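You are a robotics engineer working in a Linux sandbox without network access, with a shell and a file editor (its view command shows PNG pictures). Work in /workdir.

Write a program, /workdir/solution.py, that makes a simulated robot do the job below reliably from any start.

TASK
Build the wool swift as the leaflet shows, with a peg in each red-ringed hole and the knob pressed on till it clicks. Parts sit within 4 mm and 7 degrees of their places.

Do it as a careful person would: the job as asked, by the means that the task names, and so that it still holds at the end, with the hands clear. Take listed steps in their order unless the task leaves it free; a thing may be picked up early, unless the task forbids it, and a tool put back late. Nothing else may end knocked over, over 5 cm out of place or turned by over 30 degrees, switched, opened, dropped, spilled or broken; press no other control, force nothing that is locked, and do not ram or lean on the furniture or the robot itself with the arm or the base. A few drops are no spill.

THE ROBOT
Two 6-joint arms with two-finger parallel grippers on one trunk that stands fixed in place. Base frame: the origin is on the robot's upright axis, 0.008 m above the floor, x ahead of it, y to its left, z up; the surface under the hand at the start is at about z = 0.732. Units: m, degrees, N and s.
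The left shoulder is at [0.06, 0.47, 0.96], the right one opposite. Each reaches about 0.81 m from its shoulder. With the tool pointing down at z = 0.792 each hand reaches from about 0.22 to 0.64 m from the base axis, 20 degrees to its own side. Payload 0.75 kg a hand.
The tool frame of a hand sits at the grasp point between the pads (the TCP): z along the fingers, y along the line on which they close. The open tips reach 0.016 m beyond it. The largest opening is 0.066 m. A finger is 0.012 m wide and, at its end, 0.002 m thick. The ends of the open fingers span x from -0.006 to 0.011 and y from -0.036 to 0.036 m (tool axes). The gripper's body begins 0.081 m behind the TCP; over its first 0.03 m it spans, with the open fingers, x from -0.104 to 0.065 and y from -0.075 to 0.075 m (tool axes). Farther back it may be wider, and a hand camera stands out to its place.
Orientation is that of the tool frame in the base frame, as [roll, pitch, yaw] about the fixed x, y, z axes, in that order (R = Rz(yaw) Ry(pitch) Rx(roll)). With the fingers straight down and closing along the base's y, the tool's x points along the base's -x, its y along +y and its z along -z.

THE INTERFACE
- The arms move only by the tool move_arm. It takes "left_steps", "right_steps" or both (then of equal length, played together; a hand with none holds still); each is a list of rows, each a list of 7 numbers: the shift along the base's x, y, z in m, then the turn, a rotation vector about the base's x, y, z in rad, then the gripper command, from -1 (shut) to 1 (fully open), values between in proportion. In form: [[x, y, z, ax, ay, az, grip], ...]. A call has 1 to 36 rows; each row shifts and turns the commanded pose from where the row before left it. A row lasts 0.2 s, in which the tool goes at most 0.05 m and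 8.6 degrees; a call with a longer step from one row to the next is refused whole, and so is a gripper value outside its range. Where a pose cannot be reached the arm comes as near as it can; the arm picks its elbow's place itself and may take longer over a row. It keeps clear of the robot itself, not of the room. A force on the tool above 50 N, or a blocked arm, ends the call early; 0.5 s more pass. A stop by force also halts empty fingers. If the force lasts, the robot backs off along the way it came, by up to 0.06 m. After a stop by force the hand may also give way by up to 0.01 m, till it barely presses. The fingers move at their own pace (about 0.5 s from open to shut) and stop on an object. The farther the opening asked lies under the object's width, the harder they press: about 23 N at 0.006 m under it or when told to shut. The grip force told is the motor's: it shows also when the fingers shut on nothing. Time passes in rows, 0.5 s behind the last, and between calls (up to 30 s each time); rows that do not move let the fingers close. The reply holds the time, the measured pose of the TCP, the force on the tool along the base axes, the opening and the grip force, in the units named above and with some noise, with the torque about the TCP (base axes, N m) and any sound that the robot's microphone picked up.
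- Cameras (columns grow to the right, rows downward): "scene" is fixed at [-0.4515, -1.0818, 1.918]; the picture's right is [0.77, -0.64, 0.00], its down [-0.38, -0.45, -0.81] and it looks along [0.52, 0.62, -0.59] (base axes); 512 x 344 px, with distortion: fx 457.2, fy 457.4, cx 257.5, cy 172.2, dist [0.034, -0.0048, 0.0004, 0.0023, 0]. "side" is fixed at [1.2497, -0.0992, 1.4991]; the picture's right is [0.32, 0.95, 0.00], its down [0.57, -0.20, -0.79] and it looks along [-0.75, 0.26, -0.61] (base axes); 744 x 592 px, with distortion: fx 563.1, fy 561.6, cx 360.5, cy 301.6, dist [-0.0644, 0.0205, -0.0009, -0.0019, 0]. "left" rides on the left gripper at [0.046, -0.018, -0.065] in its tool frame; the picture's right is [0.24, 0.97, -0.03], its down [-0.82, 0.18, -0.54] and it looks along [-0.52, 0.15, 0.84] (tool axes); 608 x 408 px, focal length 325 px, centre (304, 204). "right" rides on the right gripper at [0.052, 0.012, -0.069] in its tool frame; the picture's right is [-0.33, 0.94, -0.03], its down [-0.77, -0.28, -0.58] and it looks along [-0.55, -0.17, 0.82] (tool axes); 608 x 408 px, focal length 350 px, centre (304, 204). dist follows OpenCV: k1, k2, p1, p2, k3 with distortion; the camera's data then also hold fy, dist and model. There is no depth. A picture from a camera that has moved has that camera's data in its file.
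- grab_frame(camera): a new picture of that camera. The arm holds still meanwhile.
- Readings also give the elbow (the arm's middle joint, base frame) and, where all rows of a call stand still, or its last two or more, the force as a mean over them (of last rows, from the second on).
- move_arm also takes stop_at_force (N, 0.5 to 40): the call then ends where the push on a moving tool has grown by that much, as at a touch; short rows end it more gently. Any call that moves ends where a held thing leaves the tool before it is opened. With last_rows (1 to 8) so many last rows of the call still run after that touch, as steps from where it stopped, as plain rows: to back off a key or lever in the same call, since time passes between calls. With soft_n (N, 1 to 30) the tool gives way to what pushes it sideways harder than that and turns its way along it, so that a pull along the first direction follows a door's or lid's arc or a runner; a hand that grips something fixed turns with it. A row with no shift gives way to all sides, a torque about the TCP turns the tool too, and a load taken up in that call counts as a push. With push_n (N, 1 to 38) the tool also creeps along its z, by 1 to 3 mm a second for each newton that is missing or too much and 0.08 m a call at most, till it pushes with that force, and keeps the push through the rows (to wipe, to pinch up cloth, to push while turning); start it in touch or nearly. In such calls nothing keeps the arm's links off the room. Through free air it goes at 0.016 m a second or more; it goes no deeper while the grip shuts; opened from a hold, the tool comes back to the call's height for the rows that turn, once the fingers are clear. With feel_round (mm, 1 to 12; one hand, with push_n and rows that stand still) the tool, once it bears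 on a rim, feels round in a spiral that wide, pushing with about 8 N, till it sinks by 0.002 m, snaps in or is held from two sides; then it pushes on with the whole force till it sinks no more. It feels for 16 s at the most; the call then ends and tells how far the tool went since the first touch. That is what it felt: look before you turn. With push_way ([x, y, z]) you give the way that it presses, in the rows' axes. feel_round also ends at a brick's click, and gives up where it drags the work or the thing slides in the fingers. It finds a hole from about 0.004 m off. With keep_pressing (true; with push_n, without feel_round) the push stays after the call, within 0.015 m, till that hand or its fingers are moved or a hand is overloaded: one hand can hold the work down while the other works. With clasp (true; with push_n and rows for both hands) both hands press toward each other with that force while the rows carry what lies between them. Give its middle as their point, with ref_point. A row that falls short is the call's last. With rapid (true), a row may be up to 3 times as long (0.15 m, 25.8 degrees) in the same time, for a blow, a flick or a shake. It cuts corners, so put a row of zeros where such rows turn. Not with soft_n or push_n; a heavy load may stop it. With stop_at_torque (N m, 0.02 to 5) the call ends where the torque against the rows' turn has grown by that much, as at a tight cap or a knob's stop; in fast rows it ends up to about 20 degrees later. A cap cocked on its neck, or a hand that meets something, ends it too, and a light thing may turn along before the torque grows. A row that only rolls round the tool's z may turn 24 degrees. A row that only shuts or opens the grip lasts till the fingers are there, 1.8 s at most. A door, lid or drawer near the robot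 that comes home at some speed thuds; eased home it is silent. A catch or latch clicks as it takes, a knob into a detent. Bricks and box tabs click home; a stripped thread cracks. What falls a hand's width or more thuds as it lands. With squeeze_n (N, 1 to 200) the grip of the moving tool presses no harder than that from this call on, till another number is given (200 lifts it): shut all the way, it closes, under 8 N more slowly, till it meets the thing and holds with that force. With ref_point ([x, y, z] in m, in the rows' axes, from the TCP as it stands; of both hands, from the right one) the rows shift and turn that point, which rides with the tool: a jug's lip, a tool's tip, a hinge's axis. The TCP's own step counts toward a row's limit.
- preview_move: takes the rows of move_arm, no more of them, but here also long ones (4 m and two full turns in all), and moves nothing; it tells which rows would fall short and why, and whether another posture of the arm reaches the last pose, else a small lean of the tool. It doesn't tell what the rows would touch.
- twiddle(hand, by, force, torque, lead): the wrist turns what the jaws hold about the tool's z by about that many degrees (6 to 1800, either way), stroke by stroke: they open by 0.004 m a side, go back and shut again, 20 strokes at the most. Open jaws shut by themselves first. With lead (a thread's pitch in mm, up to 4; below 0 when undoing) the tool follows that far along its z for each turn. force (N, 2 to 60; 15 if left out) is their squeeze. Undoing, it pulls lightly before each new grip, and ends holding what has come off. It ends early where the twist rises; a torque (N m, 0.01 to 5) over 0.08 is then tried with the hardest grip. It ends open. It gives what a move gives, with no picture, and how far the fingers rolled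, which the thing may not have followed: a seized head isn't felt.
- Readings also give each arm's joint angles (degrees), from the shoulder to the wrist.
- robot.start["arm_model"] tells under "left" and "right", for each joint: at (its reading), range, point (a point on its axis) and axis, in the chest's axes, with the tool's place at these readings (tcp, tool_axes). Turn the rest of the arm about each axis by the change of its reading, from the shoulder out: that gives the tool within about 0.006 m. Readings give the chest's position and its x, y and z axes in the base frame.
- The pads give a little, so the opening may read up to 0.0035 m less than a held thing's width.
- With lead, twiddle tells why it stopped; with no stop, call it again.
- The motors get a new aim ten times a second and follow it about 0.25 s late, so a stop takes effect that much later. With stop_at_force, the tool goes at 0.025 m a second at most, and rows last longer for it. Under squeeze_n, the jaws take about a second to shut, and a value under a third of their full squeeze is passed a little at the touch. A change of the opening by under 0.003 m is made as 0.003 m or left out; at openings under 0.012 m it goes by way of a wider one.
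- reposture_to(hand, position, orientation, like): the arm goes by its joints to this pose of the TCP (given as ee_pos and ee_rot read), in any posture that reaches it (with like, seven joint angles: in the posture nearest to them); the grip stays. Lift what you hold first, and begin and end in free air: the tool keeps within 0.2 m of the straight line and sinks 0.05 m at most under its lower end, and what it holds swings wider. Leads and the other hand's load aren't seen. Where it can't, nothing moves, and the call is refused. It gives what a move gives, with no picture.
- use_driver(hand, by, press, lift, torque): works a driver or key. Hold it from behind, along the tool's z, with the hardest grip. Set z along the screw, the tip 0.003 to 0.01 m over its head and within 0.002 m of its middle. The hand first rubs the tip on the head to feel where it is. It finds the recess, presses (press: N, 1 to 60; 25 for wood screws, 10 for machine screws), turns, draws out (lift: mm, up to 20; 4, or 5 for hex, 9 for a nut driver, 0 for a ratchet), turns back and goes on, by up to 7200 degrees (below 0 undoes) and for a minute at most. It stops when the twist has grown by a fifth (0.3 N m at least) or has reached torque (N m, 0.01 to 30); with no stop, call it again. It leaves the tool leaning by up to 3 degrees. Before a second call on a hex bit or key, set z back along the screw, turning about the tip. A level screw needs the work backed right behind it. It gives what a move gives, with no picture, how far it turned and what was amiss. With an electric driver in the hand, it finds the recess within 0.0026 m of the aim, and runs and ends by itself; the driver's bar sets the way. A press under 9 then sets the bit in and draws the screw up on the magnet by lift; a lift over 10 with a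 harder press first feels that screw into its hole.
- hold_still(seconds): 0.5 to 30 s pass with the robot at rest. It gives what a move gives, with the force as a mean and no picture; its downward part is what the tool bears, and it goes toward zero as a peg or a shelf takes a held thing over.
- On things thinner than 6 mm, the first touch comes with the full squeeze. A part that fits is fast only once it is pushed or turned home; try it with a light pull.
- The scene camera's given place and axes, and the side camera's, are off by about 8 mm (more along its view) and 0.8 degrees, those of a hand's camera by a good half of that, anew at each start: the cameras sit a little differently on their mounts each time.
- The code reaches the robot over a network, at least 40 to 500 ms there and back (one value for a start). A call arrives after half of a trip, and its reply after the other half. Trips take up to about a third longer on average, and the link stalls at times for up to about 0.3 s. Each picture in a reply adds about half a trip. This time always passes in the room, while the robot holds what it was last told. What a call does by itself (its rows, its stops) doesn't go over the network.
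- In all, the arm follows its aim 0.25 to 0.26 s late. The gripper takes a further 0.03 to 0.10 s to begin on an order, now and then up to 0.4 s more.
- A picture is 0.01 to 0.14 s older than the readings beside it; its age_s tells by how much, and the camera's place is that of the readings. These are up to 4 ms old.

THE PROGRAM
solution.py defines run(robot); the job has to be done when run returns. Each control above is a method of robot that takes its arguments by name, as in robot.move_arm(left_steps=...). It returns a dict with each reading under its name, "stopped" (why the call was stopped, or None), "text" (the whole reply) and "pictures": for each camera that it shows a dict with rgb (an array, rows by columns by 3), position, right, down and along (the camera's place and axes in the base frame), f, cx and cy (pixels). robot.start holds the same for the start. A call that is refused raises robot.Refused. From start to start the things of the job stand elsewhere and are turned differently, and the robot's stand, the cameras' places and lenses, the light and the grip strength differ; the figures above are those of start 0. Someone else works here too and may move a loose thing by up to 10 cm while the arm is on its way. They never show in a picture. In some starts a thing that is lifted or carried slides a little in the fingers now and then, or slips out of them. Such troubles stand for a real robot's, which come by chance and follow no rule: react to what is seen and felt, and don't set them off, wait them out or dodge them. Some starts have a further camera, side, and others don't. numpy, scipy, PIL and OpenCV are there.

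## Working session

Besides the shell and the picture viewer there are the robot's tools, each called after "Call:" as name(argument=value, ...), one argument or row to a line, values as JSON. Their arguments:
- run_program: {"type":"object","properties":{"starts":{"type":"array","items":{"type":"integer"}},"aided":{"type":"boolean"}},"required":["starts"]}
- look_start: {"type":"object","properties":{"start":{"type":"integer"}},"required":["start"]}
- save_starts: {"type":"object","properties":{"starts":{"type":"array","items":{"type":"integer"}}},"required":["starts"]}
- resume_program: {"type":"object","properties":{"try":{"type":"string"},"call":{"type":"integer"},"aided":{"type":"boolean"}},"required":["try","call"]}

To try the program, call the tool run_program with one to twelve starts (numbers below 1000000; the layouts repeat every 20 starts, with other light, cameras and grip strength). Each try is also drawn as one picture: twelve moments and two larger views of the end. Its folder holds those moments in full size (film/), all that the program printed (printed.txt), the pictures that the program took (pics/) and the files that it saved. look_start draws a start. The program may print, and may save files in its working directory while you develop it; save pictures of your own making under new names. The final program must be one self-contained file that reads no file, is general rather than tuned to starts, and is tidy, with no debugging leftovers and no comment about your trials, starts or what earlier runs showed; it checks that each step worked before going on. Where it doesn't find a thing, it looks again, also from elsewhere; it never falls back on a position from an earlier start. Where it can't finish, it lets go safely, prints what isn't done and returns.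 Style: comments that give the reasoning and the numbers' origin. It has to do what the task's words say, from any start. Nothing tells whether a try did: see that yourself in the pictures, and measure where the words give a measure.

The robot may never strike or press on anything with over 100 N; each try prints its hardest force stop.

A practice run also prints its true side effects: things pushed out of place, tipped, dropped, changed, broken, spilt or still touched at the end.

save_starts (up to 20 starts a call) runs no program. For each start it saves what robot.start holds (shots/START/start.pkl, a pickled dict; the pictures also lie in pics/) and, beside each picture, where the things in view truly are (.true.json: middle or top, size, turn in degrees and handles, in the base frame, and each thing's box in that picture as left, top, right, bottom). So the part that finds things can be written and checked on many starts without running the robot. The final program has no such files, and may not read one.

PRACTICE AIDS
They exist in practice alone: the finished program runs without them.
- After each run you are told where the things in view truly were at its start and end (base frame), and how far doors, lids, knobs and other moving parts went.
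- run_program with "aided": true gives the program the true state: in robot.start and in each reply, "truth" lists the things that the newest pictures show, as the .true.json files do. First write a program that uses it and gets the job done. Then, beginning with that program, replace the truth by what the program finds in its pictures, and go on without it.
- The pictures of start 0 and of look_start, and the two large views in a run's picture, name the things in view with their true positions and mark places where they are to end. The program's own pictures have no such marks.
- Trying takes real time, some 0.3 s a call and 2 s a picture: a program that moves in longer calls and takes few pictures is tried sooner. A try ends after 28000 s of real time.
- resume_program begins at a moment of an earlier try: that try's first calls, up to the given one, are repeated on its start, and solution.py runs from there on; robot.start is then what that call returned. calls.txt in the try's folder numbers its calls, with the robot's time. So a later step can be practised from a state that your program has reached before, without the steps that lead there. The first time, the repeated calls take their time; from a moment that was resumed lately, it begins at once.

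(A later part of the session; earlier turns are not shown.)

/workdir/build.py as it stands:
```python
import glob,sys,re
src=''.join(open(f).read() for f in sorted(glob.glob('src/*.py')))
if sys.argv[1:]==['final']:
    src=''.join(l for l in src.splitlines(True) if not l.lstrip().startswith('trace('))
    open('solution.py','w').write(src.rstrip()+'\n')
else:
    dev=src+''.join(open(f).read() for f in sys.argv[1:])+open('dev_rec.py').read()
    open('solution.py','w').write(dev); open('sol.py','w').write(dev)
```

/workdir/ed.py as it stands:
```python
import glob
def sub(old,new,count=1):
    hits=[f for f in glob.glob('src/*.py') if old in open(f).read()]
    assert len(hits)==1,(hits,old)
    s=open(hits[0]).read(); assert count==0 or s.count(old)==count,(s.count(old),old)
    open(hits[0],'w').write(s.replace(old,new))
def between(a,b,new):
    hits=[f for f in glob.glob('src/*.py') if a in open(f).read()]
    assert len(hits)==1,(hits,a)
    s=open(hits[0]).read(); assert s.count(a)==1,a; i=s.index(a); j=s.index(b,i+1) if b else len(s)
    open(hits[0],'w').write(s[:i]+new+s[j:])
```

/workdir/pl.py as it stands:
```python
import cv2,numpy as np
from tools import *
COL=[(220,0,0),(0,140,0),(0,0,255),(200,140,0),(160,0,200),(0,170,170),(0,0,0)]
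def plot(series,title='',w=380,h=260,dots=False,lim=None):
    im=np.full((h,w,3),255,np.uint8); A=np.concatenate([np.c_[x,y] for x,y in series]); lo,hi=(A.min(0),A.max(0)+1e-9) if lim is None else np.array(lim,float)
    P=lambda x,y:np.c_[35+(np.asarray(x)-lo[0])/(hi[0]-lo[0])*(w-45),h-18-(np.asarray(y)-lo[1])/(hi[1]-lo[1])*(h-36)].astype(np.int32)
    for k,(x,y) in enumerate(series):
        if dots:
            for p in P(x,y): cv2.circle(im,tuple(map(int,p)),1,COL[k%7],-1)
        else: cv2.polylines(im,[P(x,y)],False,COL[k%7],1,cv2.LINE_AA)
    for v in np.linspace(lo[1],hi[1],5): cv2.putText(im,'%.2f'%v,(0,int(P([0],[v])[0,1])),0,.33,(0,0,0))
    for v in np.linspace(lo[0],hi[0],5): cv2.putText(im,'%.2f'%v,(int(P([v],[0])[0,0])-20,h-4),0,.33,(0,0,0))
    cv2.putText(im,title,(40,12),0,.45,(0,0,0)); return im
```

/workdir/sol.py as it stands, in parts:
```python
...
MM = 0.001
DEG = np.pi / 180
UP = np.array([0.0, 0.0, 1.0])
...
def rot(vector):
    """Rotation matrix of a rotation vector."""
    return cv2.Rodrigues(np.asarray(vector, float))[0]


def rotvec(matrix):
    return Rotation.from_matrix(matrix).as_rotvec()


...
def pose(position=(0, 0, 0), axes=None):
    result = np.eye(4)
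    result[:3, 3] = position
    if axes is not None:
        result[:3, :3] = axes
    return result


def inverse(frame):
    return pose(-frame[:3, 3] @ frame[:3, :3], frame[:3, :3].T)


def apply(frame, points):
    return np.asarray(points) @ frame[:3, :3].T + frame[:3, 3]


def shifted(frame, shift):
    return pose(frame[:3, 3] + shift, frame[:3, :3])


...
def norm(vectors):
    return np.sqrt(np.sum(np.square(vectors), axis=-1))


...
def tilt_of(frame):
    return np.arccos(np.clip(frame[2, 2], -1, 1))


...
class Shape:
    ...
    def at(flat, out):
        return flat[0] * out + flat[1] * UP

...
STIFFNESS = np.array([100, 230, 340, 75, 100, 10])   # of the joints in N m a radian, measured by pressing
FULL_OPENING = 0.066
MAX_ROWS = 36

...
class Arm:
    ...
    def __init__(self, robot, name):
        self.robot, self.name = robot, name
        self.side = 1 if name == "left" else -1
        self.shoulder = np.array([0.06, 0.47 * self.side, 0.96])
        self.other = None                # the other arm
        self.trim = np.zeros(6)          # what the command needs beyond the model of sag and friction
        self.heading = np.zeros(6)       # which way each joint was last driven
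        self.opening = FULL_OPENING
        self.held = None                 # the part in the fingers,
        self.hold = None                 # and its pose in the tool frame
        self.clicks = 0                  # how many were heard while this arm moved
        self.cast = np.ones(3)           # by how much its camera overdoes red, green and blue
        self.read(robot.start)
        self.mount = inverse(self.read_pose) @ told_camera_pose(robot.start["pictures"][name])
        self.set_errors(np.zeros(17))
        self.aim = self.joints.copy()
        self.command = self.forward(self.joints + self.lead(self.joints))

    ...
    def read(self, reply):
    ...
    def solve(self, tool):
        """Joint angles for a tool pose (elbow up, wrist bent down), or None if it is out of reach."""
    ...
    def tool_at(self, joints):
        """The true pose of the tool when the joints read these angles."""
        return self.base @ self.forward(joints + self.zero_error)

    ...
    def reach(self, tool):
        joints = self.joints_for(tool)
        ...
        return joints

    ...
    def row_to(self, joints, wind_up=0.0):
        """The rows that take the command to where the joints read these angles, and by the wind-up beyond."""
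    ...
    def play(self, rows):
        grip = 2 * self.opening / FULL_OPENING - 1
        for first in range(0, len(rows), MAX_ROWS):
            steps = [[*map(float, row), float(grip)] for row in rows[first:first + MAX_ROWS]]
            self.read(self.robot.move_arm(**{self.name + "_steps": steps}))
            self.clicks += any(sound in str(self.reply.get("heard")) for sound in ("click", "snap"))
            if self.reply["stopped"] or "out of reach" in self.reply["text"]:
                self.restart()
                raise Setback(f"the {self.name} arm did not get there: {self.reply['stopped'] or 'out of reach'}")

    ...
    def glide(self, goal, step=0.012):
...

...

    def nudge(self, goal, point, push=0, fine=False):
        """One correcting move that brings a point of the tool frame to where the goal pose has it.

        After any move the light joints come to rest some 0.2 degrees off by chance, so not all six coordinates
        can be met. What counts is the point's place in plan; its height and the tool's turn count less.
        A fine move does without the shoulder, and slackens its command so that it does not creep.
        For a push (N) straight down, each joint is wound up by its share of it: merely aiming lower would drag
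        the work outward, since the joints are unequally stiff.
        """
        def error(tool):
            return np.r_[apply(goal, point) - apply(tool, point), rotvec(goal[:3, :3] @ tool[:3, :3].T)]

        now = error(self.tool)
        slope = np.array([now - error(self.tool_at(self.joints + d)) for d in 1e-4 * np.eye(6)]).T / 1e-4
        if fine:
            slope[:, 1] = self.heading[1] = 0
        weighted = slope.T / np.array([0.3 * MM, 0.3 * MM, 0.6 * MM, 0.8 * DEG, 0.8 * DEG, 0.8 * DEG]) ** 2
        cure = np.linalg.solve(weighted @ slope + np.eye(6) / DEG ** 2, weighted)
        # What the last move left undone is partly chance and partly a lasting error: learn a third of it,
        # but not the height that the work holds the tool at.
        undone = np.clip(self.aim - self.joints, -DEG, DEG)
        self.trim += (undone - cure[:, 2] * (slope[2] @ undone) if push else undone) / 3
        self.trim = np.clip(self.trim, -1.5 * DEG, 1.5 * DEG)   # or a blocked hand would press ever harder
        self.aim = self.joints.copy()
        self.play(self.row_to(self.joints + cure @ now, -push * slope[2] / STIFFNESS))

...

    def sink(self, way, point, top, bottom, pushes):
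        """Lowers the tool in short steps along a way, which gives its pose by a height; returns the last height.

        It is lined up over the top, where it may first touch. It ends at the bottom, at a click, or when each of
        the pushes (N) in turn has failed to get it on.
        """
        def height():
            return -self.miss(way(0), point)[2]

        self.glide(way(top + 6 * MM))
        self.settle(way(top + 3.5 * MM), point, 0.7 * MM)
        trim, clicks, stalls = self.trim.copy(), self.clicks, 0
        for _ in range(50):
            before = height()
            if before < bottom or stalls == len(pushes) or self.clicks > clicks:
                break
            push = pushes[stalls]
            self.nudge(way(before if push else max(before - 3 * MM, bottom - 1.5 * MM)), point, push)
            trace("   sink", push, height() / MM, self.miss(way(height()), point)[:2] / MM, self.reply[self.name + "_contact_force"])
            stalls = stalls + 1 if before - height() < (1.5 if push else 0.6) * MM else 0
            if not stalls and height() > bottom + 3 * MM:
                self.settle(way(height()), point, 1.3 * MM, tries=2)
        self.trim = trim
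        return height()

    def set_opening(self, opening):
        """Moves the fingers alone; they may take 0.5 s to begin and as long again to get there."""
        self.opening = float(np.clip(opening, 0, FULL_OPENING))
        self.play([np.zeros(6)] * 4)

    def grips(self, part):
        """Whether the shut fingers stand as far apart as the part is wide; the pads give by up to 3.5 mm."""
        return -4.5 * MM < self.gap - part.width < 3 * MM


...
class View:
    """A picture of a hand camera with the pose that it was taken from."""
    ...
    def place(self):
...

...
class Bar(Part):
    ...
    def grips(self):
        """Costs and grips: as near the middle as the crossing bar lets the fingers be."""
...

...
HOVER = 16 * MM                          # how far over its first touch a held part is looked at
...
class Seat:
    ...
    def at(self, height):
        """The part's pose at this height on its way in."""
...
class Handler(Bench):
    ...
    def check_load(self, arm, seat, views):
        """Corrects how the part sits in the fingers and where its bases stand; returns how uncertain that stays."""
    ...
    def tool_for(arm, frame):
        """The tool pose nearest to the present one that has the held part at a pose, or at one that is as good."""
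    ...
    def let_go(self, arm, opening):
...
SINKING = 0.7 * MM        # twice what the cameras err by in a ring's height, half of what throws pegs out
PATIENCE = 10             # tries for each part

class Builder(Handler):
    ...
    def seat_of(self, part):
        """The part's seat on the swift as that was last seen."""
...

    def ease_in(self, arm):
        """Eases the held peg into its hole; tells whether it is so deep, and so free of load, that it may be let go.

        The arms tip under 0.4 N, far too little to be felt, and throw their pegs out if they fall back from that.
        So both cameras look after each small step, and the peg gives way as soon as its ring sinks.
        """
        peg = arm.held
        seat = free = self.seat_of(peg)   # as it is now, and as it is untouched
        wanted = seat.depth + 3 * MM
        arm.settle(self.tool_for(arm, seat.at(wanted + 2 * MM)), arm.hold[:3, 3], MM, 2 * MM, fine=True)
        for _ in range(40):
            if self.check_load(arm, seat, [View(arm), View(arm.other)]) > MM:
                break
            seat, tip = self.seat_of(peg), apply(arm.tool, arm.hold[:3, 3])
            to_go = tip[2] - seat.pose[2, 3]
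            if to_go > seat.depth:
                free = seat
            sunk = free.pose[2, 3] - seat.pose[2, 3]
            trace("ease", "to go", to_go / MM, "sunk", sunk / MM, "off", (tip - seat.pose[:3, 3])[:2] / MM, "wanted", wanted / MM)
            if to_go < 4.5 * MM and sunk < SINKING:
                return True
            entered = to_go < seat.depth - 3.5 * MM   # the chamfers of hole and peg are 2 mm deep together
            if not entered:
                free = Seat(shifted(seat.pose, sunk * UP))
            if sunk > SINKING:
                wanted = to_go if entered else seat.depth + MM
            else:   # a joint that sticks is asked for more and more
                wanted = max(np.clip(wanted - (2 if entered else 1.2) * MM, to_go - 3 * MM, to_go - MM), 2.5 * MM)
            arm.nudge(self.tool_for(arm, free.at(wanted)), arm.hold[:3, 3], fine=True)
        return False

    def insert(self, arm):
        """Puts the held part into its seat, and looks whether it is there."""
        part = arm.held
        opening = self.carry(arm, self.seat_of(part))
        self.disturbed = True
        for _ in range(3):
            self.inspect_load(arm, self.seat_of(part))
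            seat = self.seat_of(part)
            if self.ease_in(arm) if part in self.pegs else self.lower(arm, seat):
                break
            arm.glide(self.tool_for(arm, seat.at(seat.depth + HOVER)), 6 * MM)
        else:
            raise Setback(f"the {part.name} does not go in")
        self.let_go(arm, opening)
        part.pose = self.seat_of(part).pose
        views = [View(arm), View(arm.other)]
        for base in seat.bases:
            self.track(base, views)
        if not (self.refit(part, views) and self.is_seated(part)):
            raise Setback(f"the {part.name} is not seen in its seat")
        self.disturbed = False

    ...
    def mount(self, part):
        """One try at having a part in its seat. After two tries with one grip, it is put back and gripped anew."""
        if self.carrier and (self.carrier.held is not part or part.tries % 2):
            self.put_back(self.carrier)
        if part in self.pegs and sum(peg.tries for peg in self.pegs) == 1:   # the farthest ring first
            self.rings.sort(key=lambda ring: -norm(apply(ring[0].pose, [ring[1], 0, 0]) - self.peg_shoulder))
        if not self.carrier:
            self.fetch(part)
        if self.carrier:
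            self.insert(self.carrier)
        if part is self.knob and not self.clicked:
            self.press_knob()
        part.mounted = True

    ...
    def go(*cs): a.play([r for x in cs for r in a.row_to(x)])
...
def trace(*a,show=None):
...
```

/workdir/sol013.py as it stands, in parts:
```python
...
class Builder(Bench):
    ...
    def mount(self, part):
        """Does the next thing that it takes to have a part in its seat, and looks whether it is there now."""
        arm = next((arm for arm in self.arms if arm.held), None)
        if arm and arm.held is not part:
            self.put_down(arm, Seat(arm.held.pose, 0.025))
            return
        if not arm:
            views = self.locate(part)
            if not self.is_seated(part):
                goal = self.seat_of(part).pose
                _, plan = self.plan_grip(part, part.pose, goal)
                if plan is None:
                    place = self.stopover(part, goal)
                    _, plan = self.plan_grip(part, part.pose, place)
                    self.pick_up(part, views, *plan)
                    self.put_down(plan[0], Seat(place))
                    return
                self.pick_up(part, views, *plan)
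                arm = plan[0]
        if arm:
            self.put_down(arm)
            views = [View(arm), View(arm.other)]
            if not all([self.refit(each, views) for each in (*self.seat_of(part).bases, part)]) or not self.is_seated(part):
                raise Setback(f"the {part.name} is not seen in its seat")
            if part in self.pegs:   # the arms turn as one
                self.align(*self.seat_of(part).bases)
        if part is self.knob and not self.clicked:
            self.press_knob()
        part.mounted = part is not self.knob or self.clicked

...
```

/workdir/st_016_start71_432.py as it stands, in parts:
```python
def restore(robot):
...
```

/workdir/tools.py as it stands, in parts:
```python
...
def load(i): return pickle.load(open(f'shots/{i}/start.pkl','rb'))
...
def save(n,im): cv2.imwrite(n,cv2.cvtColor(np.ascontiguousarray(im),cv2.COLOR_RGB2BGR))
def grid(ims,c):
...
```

Call:
run_program(
  starts=[47],
)

```text
start 47: the program ran to its end; ended at 286 s after 331 calls; force stops 0; side effects: none; picture: runs/021_start47/film.png
truly, at the start (base frame, m): swift foot middle [0.341, 0.111, 0.76], turned -132.0 degrees; cross foot middle [0.416, 0.254, 0.76], turned 179.0 degrees; steel spindle middle [0.399, -0.211, 0.782], turned -4.0 degrees; nylon bush middle [0.46, -0.356, 0.757], turned 39.0 degrees; swift arm middle [0.417, 0.308, 0.759], turned -176.0 degrees; swift arm middle [0.49, 0.432, 0.757], turned 172.0 degrees; skein peg middle [0.496, -0.251, 0.801], turned 154.0 degrees; skein peg middle [0.571, -0.246, 0.801], turned -86.0 degrees; skein peg middle [0.5, -0.316, 0.801], turned -86.0 degrees; skein peg middle [0.575, -0.311, 0.801], turned -32.0 degrees; red knob middle [0.319, -0.131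, 0.761], turned 56.0 degrees; green work board middle [0.437, 0.008, 0.755], turned -86.0 degrees
truly, at the end (base frame, m): swift foot middle [0.341, 0.111, 0.76], turned -132.0 degrees; cross foot middle [0.416, 0.254, 0.76], turned 179.0 degrees; steel spindle middle [0.399, -0.211, 0.782], turned -4.0 degrees; nylon bush middle [0.46, -0.356, 0.757], turned 39.0 degrees; swift arm middle [0.417, 0.308, 0.759], turned -176.0 degrees; swift arm middle [0.49, 0.432, 0.757], turned 172.0 degrees; skein peg middle [0.496, -0.251, 0.801], turned 154.0 degrees; skein peg middle [0.571, -0.246, 0.801], turned -86.0 degrees; skein peg middle [0.5, -0.316, 0.801], turned -86.0 degrees; skein peg middle [0.575, -0.311, 0.801], turned -32.0 degrees; red knob middle [0.319, -0.131, 0.761], turned 56.0 degrees; green work board middle [0.437, 0.008, 0.755], turned -86.0 degrees; green shorts middle [0.735, 0.161, 0.772], its own corners (two of the hem, then the upper outer ends) [[0.786, 0.125, 0.741], [0.76, 0.233, 0.741], [0.781, 0.251, 0.765], [0.829, 0.124, 0.744]], the middle of its top edge [0.739, 0.247, 0.785], 20% lying open; yellow long-sleeved top middle [0.747, -0.135, 0.769], its own corners (two of the hem, then the upper outer ends) [[0.718, -0.217, 0.742], [0.667, -0.079, 0.744], [0.736, -0.04, 0.75], [0.767, -0.13, 0.743]], the middle of its top edge [0.785, -0.105, 0.764], 17% lying open
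```

```bash
cd /workdir && cat > sw.py <<'E'
import pickle,numpy as np,sys
from pl import *
o=pickle.load(open(f'runs/{sys.argv[1]}/out.pkl','rb')); ims=[]
for (name,j),A in o.items():
    A=np.array(A); n=np.arange(len(A))
    ims.append(plot([(n,A[:,j]-A[0,j])]+[(n,A[:,6+k]-A[0,k]) for k in (1,2,4,0,3)],f'{name} {j}: red cmd; shoulder g, elbow b, pitch y, waist v, roll c',w=700,h=230))
save('v/a.png',grid(ims,2))
E
rm -f v/a.png; python sw.py 021_start47
```

```text
(no output)
```

View /workdir/v/a.png

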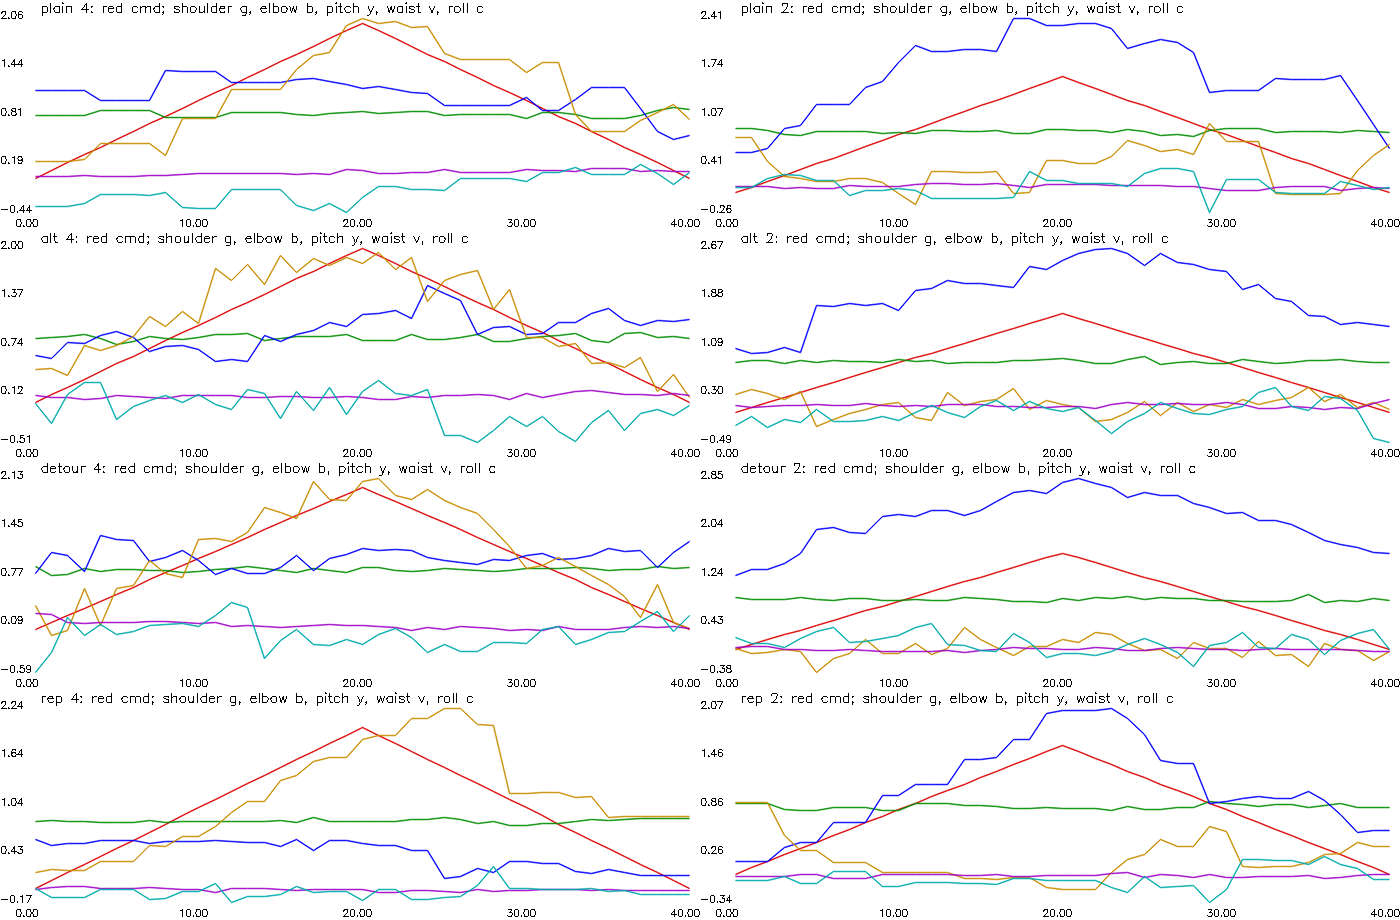

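```bash
cd /workdir; python - <<'E'
from ed import *
between('''    def nudge(self, goal, point, push=0, fine=False):''','''    def sink(''','''    def response(self, joints, point, fine):
        """How the joints shift a point of the tool frame and turn the tool, and what they do best for a wanted twist.

        After any move the light joints come to rest some 0.2 degrees off by chance, so not all six coordinates
        can be met. What counts is the point's place in plan; its height and the tool's turn count less.
        A fine move does without the shoulder, which is the jerkiest.
        """
        here = self.tool_at(joints)
        slope = np.array([np.r_[apply(tool, point) - apply(here, point), rotvec(tool[:3, :3] @ here[:3, :3].T)]
                          for tool in map(self.tool_at, joints + 1e-4 * np.eye(6))]).T / 1e-4
        slope[:, 1] *= not fine
        weighted = slope.T / np.array([0.3 * MM, 0.3 * MM, 0.6 * MM, 0.8 * DEG, 0.8 * DEG, 0.8 * DEG]) ** 2
        return slope, np.linalg.solve(weighted @ slope + np.eye(6) / DEG ** 2, weighted)

    def fine_way(self, goal, point):
        """The tool's pose by a point's height, as fine moves lower it to a goal; it pitches by some degrees."""
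        joints = self.reach(goal)
        slope, cure = self.response(joints, point, fine=True)
        pitching, pivot = slope[3:] @ cure[:, 2], apply(goal, point)
        return lambda height: pose(pivot + height * UP, rot(height * pitching)) @ shifted(goal, -pivot)

    def nudge(self, goal, point, push=0, fine=False):
        """One correcting move that brings a point of the tool frame to where the goal pose has it.

        For a push (N) straight down, each joint is wound up by its share of it: merely aiming lower would drag
        the work outward, since the joints are unequally stiff.
        """
        slope, cure = self.response(self.joints, point, fine)
        self.heading[1] *= not fine   # slackens the shoulder's command, so that it does not creep
        # What the last move left undone is partly chance and partly a lasting error: learn a third of it, but not
        # the height that the work holds the tool at, nor that which a sticking joint will soon make up for.
        undone = np.clip(self.aim - self.joints, -DEG, DEG)
        self.trim += (undone - cure[:, 2] * (slope[2] @ undone) if push or fine else undone) / 3
        self.trim = np.clip(self.trim, -1.5 * DEG, 1.5 * DEG)   # or a blocked hand would press ever harder
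        self.aim = self.joints.copy()
        twist = np.r_[self.miss(goal, point), rotvec(goal[:3, :3] @ self.tool[:3, :3].T)]
        self.play(self.row_to(self.joints + cure @ twist, -push * slope[2] / STIFFNESS))

    def settle(self, goal, point, within, height_within=1.5 * MM, tries=10):
        """Nudges the tool till the point is at its place."""
        for _ in range(tries):
            miss = self.miss(goal, point)
            if norm(miss[:2]) < within and abs(miss[2]) < height_within:
                break
            self.nudge(goal, point)

''')
sub('''            self.read(self.robot.move_arm(**{self.name + "_steps": steps}))''','''            self.read(self.robot.move_arm(**{self.name + "_steps": steps}, squeeze_n=self.squeeze))''')
sub('''        self.opening = FULL_OPENING
        self.held = None ''','''        self.opening, self.squeeze = FULL_OPENING, FULL_SQUEEZE
        self.held = None ''')
sub('''FULL_OPENING = 0.066
''','''FULL_OPENING, FULL_SQUEEZE = 0.066, 200
''')
between('''    def set_opening(''','''    def grips(self, part)''','''    def set_opening(self, opening, squeeze=FULL_SQUEEZE):
        """Moves the fingers alone; they may take 0.5 s to begin and as long again to get there.

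        The arm was seen to sag meanwhile if its rows are all zero, so they sway by less than its friction.
        """
        self.opening, self.squeeze = float(np.clip(opening, 0, FULL_OPENING)), squeeze
        self.play([np.r_[sway * MM * UP, 0, 0, 0] for sway in (0.2, 0.2, -0.2, -0.2)])

''')
between('''    def ease_in(self, arm):''','''    def insert(''','''    def ease_in(self, arm):
        """Eases the held peg into its hole; tells whether it sits so deep, and so free of load, that it may be let go.

        The arms tip under less than 0.4 N, which cannot be felt, and any jolt makes their pegs rattle out: a fall of
        a few millimetres, or an arm that rocks back. So the peg is lowered by small steps, while both cameras watch
        whether its ring sinks.
        """
        peg, tip = arm.held, arm.hold[:3, 3]
        seat = self.seat_of(peg)
        level, wanted = seat.pose[2, 3], seat.depth + 4 * MM   # of the untouched seat, and of the tip above that
        way = arm.fine_way(self.tool_for(arm, seat.pose), tip)
        arm.settle(way(wanted), tip, MM)
        for _ in range(40):
            if self.check_load(arm, seat, [View(arm), View(arm.other)]) > MM:
                break
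            seat, seen = self.seat_of(peg), arm.tool
            to_go = (seen @ arm.hold)[2, 3] - seat.pose[2, 3]
            if to_go > seat.depth:
                level = seat.pose[2, 3]
            sunk = level - seat.pose[2, 3]
            trace("ease", "to go", to_go / MM, "sunk", sunk / MM, "off", ((seen @ arm.hold) - seat.pose)[:2, 3] / MM, "wanted", wanted / MM, "tilt", tilt_of(seen @ arm.hold) / DEG, "askew", tilt_of(way(to_go) @ inverse(seen)) / DEG)
            if to_go < 1.5 * MM and sunk < SINKING:
                return True
            if to_go > seat.depth - 3.5 * MM:   # not yet in: the chamfers of hole and peg are 2 mm deep together
                tip = arm.hold[:3, 3]
                way = arm.fine_way(self.tool_for(arm, seat.at(sunk)), tip)
                if sunk > 2 * SINKING or to_go > seat.depth and tilt_of(way(to_go) @ inverse(seen)) > 1.2 * DEG:
                    break
            for _ in range(6):
                wanted += 0.6 * MM if sunk > SINKING else -0.6 * MM
                arm.nudge(way(wanted), tip, fine=True)
                if sunk > SINKING or abs(arm.miss(seen, tip)[2]) > 0.6 * MM:
                    break
        return False

''')
sub('''        self.disturbed = True
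        for _ in range(3):
            self.inspect_load''','''        if part in self.pegs:
            arm.set_opening(0, PEG_SQUEEZE)
        self.disturbed = True
        for _ in range(3):
            self.inspect_load''')
sub('''PATIENCE = 10 ''','''PEG_SQUEEZE = 4           # N while a peg goes in: it weighs 0.1 N, and pads that are pressed flat would flick it
PATIENCE = 10 ''')
sub('''        if part in self.pegs and sum(peg.tries for peg in self.pegs) == 1:   # the farthest ring first
            self.rings.sort(key=lambda ring: -norm(apply(ring[0].pose, [ring[1], 0, 0]) - self.peg_shoulder))''','''        if part in self.pegs and sum(peg.tries for peg in self.pegs) == 1:
            # The light arm first, since it rocks the dark one along; and the far ring before the near one is in the way.
            self.rings.sort(key=lambda ring: (ring[0] is self.dark_arm,
                                              -norm(apply(ring[0].pose, [ring[1], 0, 0]) - self.peg_shoulder)))''')
E
cat > exp12.py <<'E'
def run(robot):
    B=restore(robot); arm=B.carrier; peg=arm.held
    for a in B.arms: a.squeeze=200
    def tell(): trace('X',arm.gap/MM,arm.reply[arm.name+'_finger_force'],[(t['name'][-3:],*[round(c*1000) for c in t['centre']],t['tilt']) for t in arm.reply['truth'] if t['name'][-3:] in('peg','arm') and t['centre'][1]>0])
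    arm.set_opening(0,PEG_SQUEEZE); tell()
    for trial in range(4):
        seat=B.seat_of(peg); arm.glide(B.tool_for(arm, seat.at(seat.depth + HOVER)), 6 * MM)
        B.check_load(arm,seat,[View(arm),View(arm.other)])
        ok=B.ease_in(arm); trace('X',ok); tell()
    if ok: B.let_go(arm,.04); tell()
E
python build.py st_016_start71_432.py exp12.py
```

```text
(no output)
```

Call:
resume_program(
  try="016_start71",
  call=432,
  aided=true,
)

```text
start 71: the program ran to its end; ended at 781 s after 127 calls; force stops 0; side effects: swift peg1 is still touched; picture: runs/022_start71/film.png
truly, at the start (base frame, m): swift foot middle [0.484, 0.023, 0.763], turned -112.0 degrees; cross foot middle [0.378, 0.357, 0.763], turned -177.0 degrees; steel spindle middle [0.325, -0.114, 0.783], turned 49.0 degrees; nylon bush middle [0.543, -0.06, 0.759], turned -49.0 degrees; swift arm middle [0.378, 0.412, 0.761], turned 179.0 degrees; swift arm middle [0.346, 0.579, 0.758], turned 50.0 degrees; skein peg middle [0.437, -0.13, 0.803], turned -86.0 degrees; skein peg middle [0.511, -0.125, 0.803], turned 23.0 degrees; skein peg middle [0.441, -0.195, 0.803], turned -71.0 degrees; skein peg middle [0.515, -0.19, 0.803], turned 155.0 degrees; red knob middle [0.29, -0.039, 0.763], turned 24.0 degrees; green work board middle [0.379, 0.126, 0.757], turned -86.0 degrees; yellow long-sleeved top middle [0.686, -0.031, 0.771], its own corners (two of the hem, then the upper outer ends) [[0.657, -0.114, 0.744], [0.606, 0.025, 0.746], [0.675, 0.064, 0.753], [0.706, -0.027, 0.746]], the middle of its top edge [0.724, -0.001, 0.766], 17% lying open; folded blue top middle [0.719, -0.315, 0.78]; folded blue top middle [0.725, -0.321, 0.755]
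truly, at the end (base frame, m): swift foot middle [0.399, 0.059, 0.763], turned -119.0 degrees; cross foot middle [0.399, 0.059, 0.763], turned 151.0 degrees; steel spindle middle [0.398, 0.059, 0.787], turned 115.0 degrees; nylon bush middle [0.398, 0.059, 0.781], turned 60.0 degrees; swift arm middle [0.398, 0.059, 0.798], turned 98.0 degrees; swift arm middle [0.398, 0.059, 0.798], turned 8.0 degrees; skein peg middle [0.502, 0.076, 0.862], turned -119.0 degrees; skein peg middle [0.511, -0.125, 0.803], turned 23.0 degrees; skein peg middle [0.383, 0.163, 0.845], turned -92.0 degrees; skein peg middle [0.515, -0.19, 0.803], turned 155.0 degrees; red knob middle [0.398, 0.059, 0.821], turned 74.0 degrees; green work board middle [0.379, 0.126, 0.757], turned -86.0 degrees; yellow long-sleeved top middle [0.686, -0.031, 0.771], its own corners (two of the hem, then the upper outer ends) [[0.657, -0.114, 0.744], [0.606, 0.025, 0.746], [0.675, 0.064, 0.753], [0.706, -0.027, 0.746]], the middle of its top edge [0.724, -0.001, 0.766], 17% lying open; green shorts middle [0.673, 0.265, 0.774], its own corners (two of the hem, then the upper outer ends) [[0.724, 0.229, 0.743], [0.697, 0.337, 0.744], [0.719, 0.355, 0.768], [0.767, 0.229, 0.747]], the middle of its top edge [0.676, 0.351, 0.788], 20% lying open
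```

```bash
cd /workdir && grep -e " ease " -e " X " runs/022_start71/trace.txt | cut -c1-230 | head -120; wc -l src/*
```

```text
[1] X 11.1 5.3 [('arm', 400, 59, 798, 0), ('arm', 400, 59, 798, 0), ('peg', 502, 79, 865, 0), ('peg', 380, 162, 845, 0)]
[8] ease to go 17.243 sunk 0.0 off [0.438 0.154] wanted 16.01 tilt 0.21 askew 0.468
[11] ease to go 15.501 sunk 0.0 off [-0.271  0.48 ] wanted 15.41 tilt 0.108 askew 0.829
[14] ease to go 13.932 sunk 0.0 off [-0.879 -0.158] wanted 14.81 tilt 0.272 askew 0.771
[17] ease to go 12.815 sunk 0.0 off [-0.227 -0.696] wanted 14.21 tilt 0.187 askew 0.48
[20] ease to go 14.221 sunk 0.0 off [-0.047 -0.443] wanted 13.61 tilt 0.159 askew 0.729
[26] ease to go 15.143 sunk 0.0 off [0.6   1.004] wanted 11.21 tilt 0.243 askew 1.134
[29] ease to go 12.545 sunk 0.0 off [0.081 0.503] wanted 10.61 tilt 0.396 askew 0.77
[32] ease to go 10.848 sunk 0.597 off [-0.572 -0.413] wanted 10.01 tilt 0.189 askew 0.88
[37] ease to go 7.827 sunk 0.084 off [-0.303 -0.17 ] wanted 8.21 tilt 0.485 askew 0.769
[40] ease to go 7.248 sunk 0.032 off [-0.058 -0.45 ] wanted 7.61 tilt 0.441 askew 0.735
[48] ease to go 4.544 sunk 0.04 off [-0.329 -0.554] wanted 4.01 tilt 0.335 askew 0.9
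[56] ease to go 2.406 sunk 0.101 off [-0.668 -0.452] wanted 0.41 tilt 0.305 askew 0.673
[64] ease to go 1.269 sunk 0.151 off [-0.941 -0.289] wanted -3.19 tilt 0.388 askew 0.842
[64] X True
[64] X 11.1 5.7 [('arm', 400, 59, 798, 0), ('arm', 400, 59, 798, 0), ('peg', 502, 78, 846, 1), ('peg', 380, 162, 845, 0)]
[69] ease to go 16.177 sunk 0.0 off [-0.319  0.644] wanted 16.01 tilt 1.116 askew 1.757
[69] X False
[69] X 11.1 5.5 [('arm', 399, 59, 798, 0), ('arm', 399, 59, 798, 0), ('peg', 501, 75, 861, 1), ('peg', 382, 162, 845, 0)]
[80] ease to go 16.894 sunk 0.0 off [ 0.463 -0.247] wanted 16.01 tilt 0.753 askew 0.037
[84] ease to go 15.106 sunk 0.0 off [ 0.795 -0.334] wanted 14.81 tilt 0.695 askew 0.127
[92] ease to go 13.069 sunk 0.0 off [-0.235  0.265] wanted 11.21 tilt 0.409 askew 0.284
[95] ease to go 11.849 sunk -0.052 off [ 0.167 -0.408] wanted 10.61 tilt 0.328 askew 0.178
[98] ease to go 11.109 sunk 0.011 off [-0.942  0.459] wanted 10.01 tilt 0.286 askew 0.229
[101] ease to go 11.39 sunk 1.734 off [-1.3 -0. ] wanted 9.41 tilt 0.801 askew 0.276
[101] X False
[101] X 11.1 5.5 [('arm', 399, 59, 798, 0), ('arm', 398, 59, 798, 1), ('peg', 501, 76, 855, 0), ('peg', 382, 162, 845, 0)]
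[116] ease to go 15.942 sunk 0.0 off [-0.055  0.962] wanted 16.01 tilt 0.36 askew 0.352
[120] ease to go 14.89 sunk 0.0 off [-0.967 -1.149] wanted 14.81 tilt 0.819 askew 0.251
[123] ease to go 15.905 sunk 0.0 off [-0.676 -0.771] wanted 14.21 tilt 0.757 askew 0.293
[127] ease to go 17.1 sunk 0.0 off [1.2 2.5] wanted 13.01 tilt 0.368 askew 1.127
[127] X False
[127] X 11.1 5.2 [('arm', 398, 59, 798, 0), ('arm', 398, 59, 798, 0), ('peg', 502, 76, 863, 0), ('peg', 383, 163, 845, 0)]
   114 src/00_head.py
   194 src/10_shape.py
   291 src/20_arm.py
   105 src/30_view.py
   107 src/35_calib.py
   120 src/40_fit.py
    95 src/45_search.py
   163 src/50_part.py
   322 src/60_bench.py
   266 src/65_hands.py
   338 src/70_build.py
  2115 total
```

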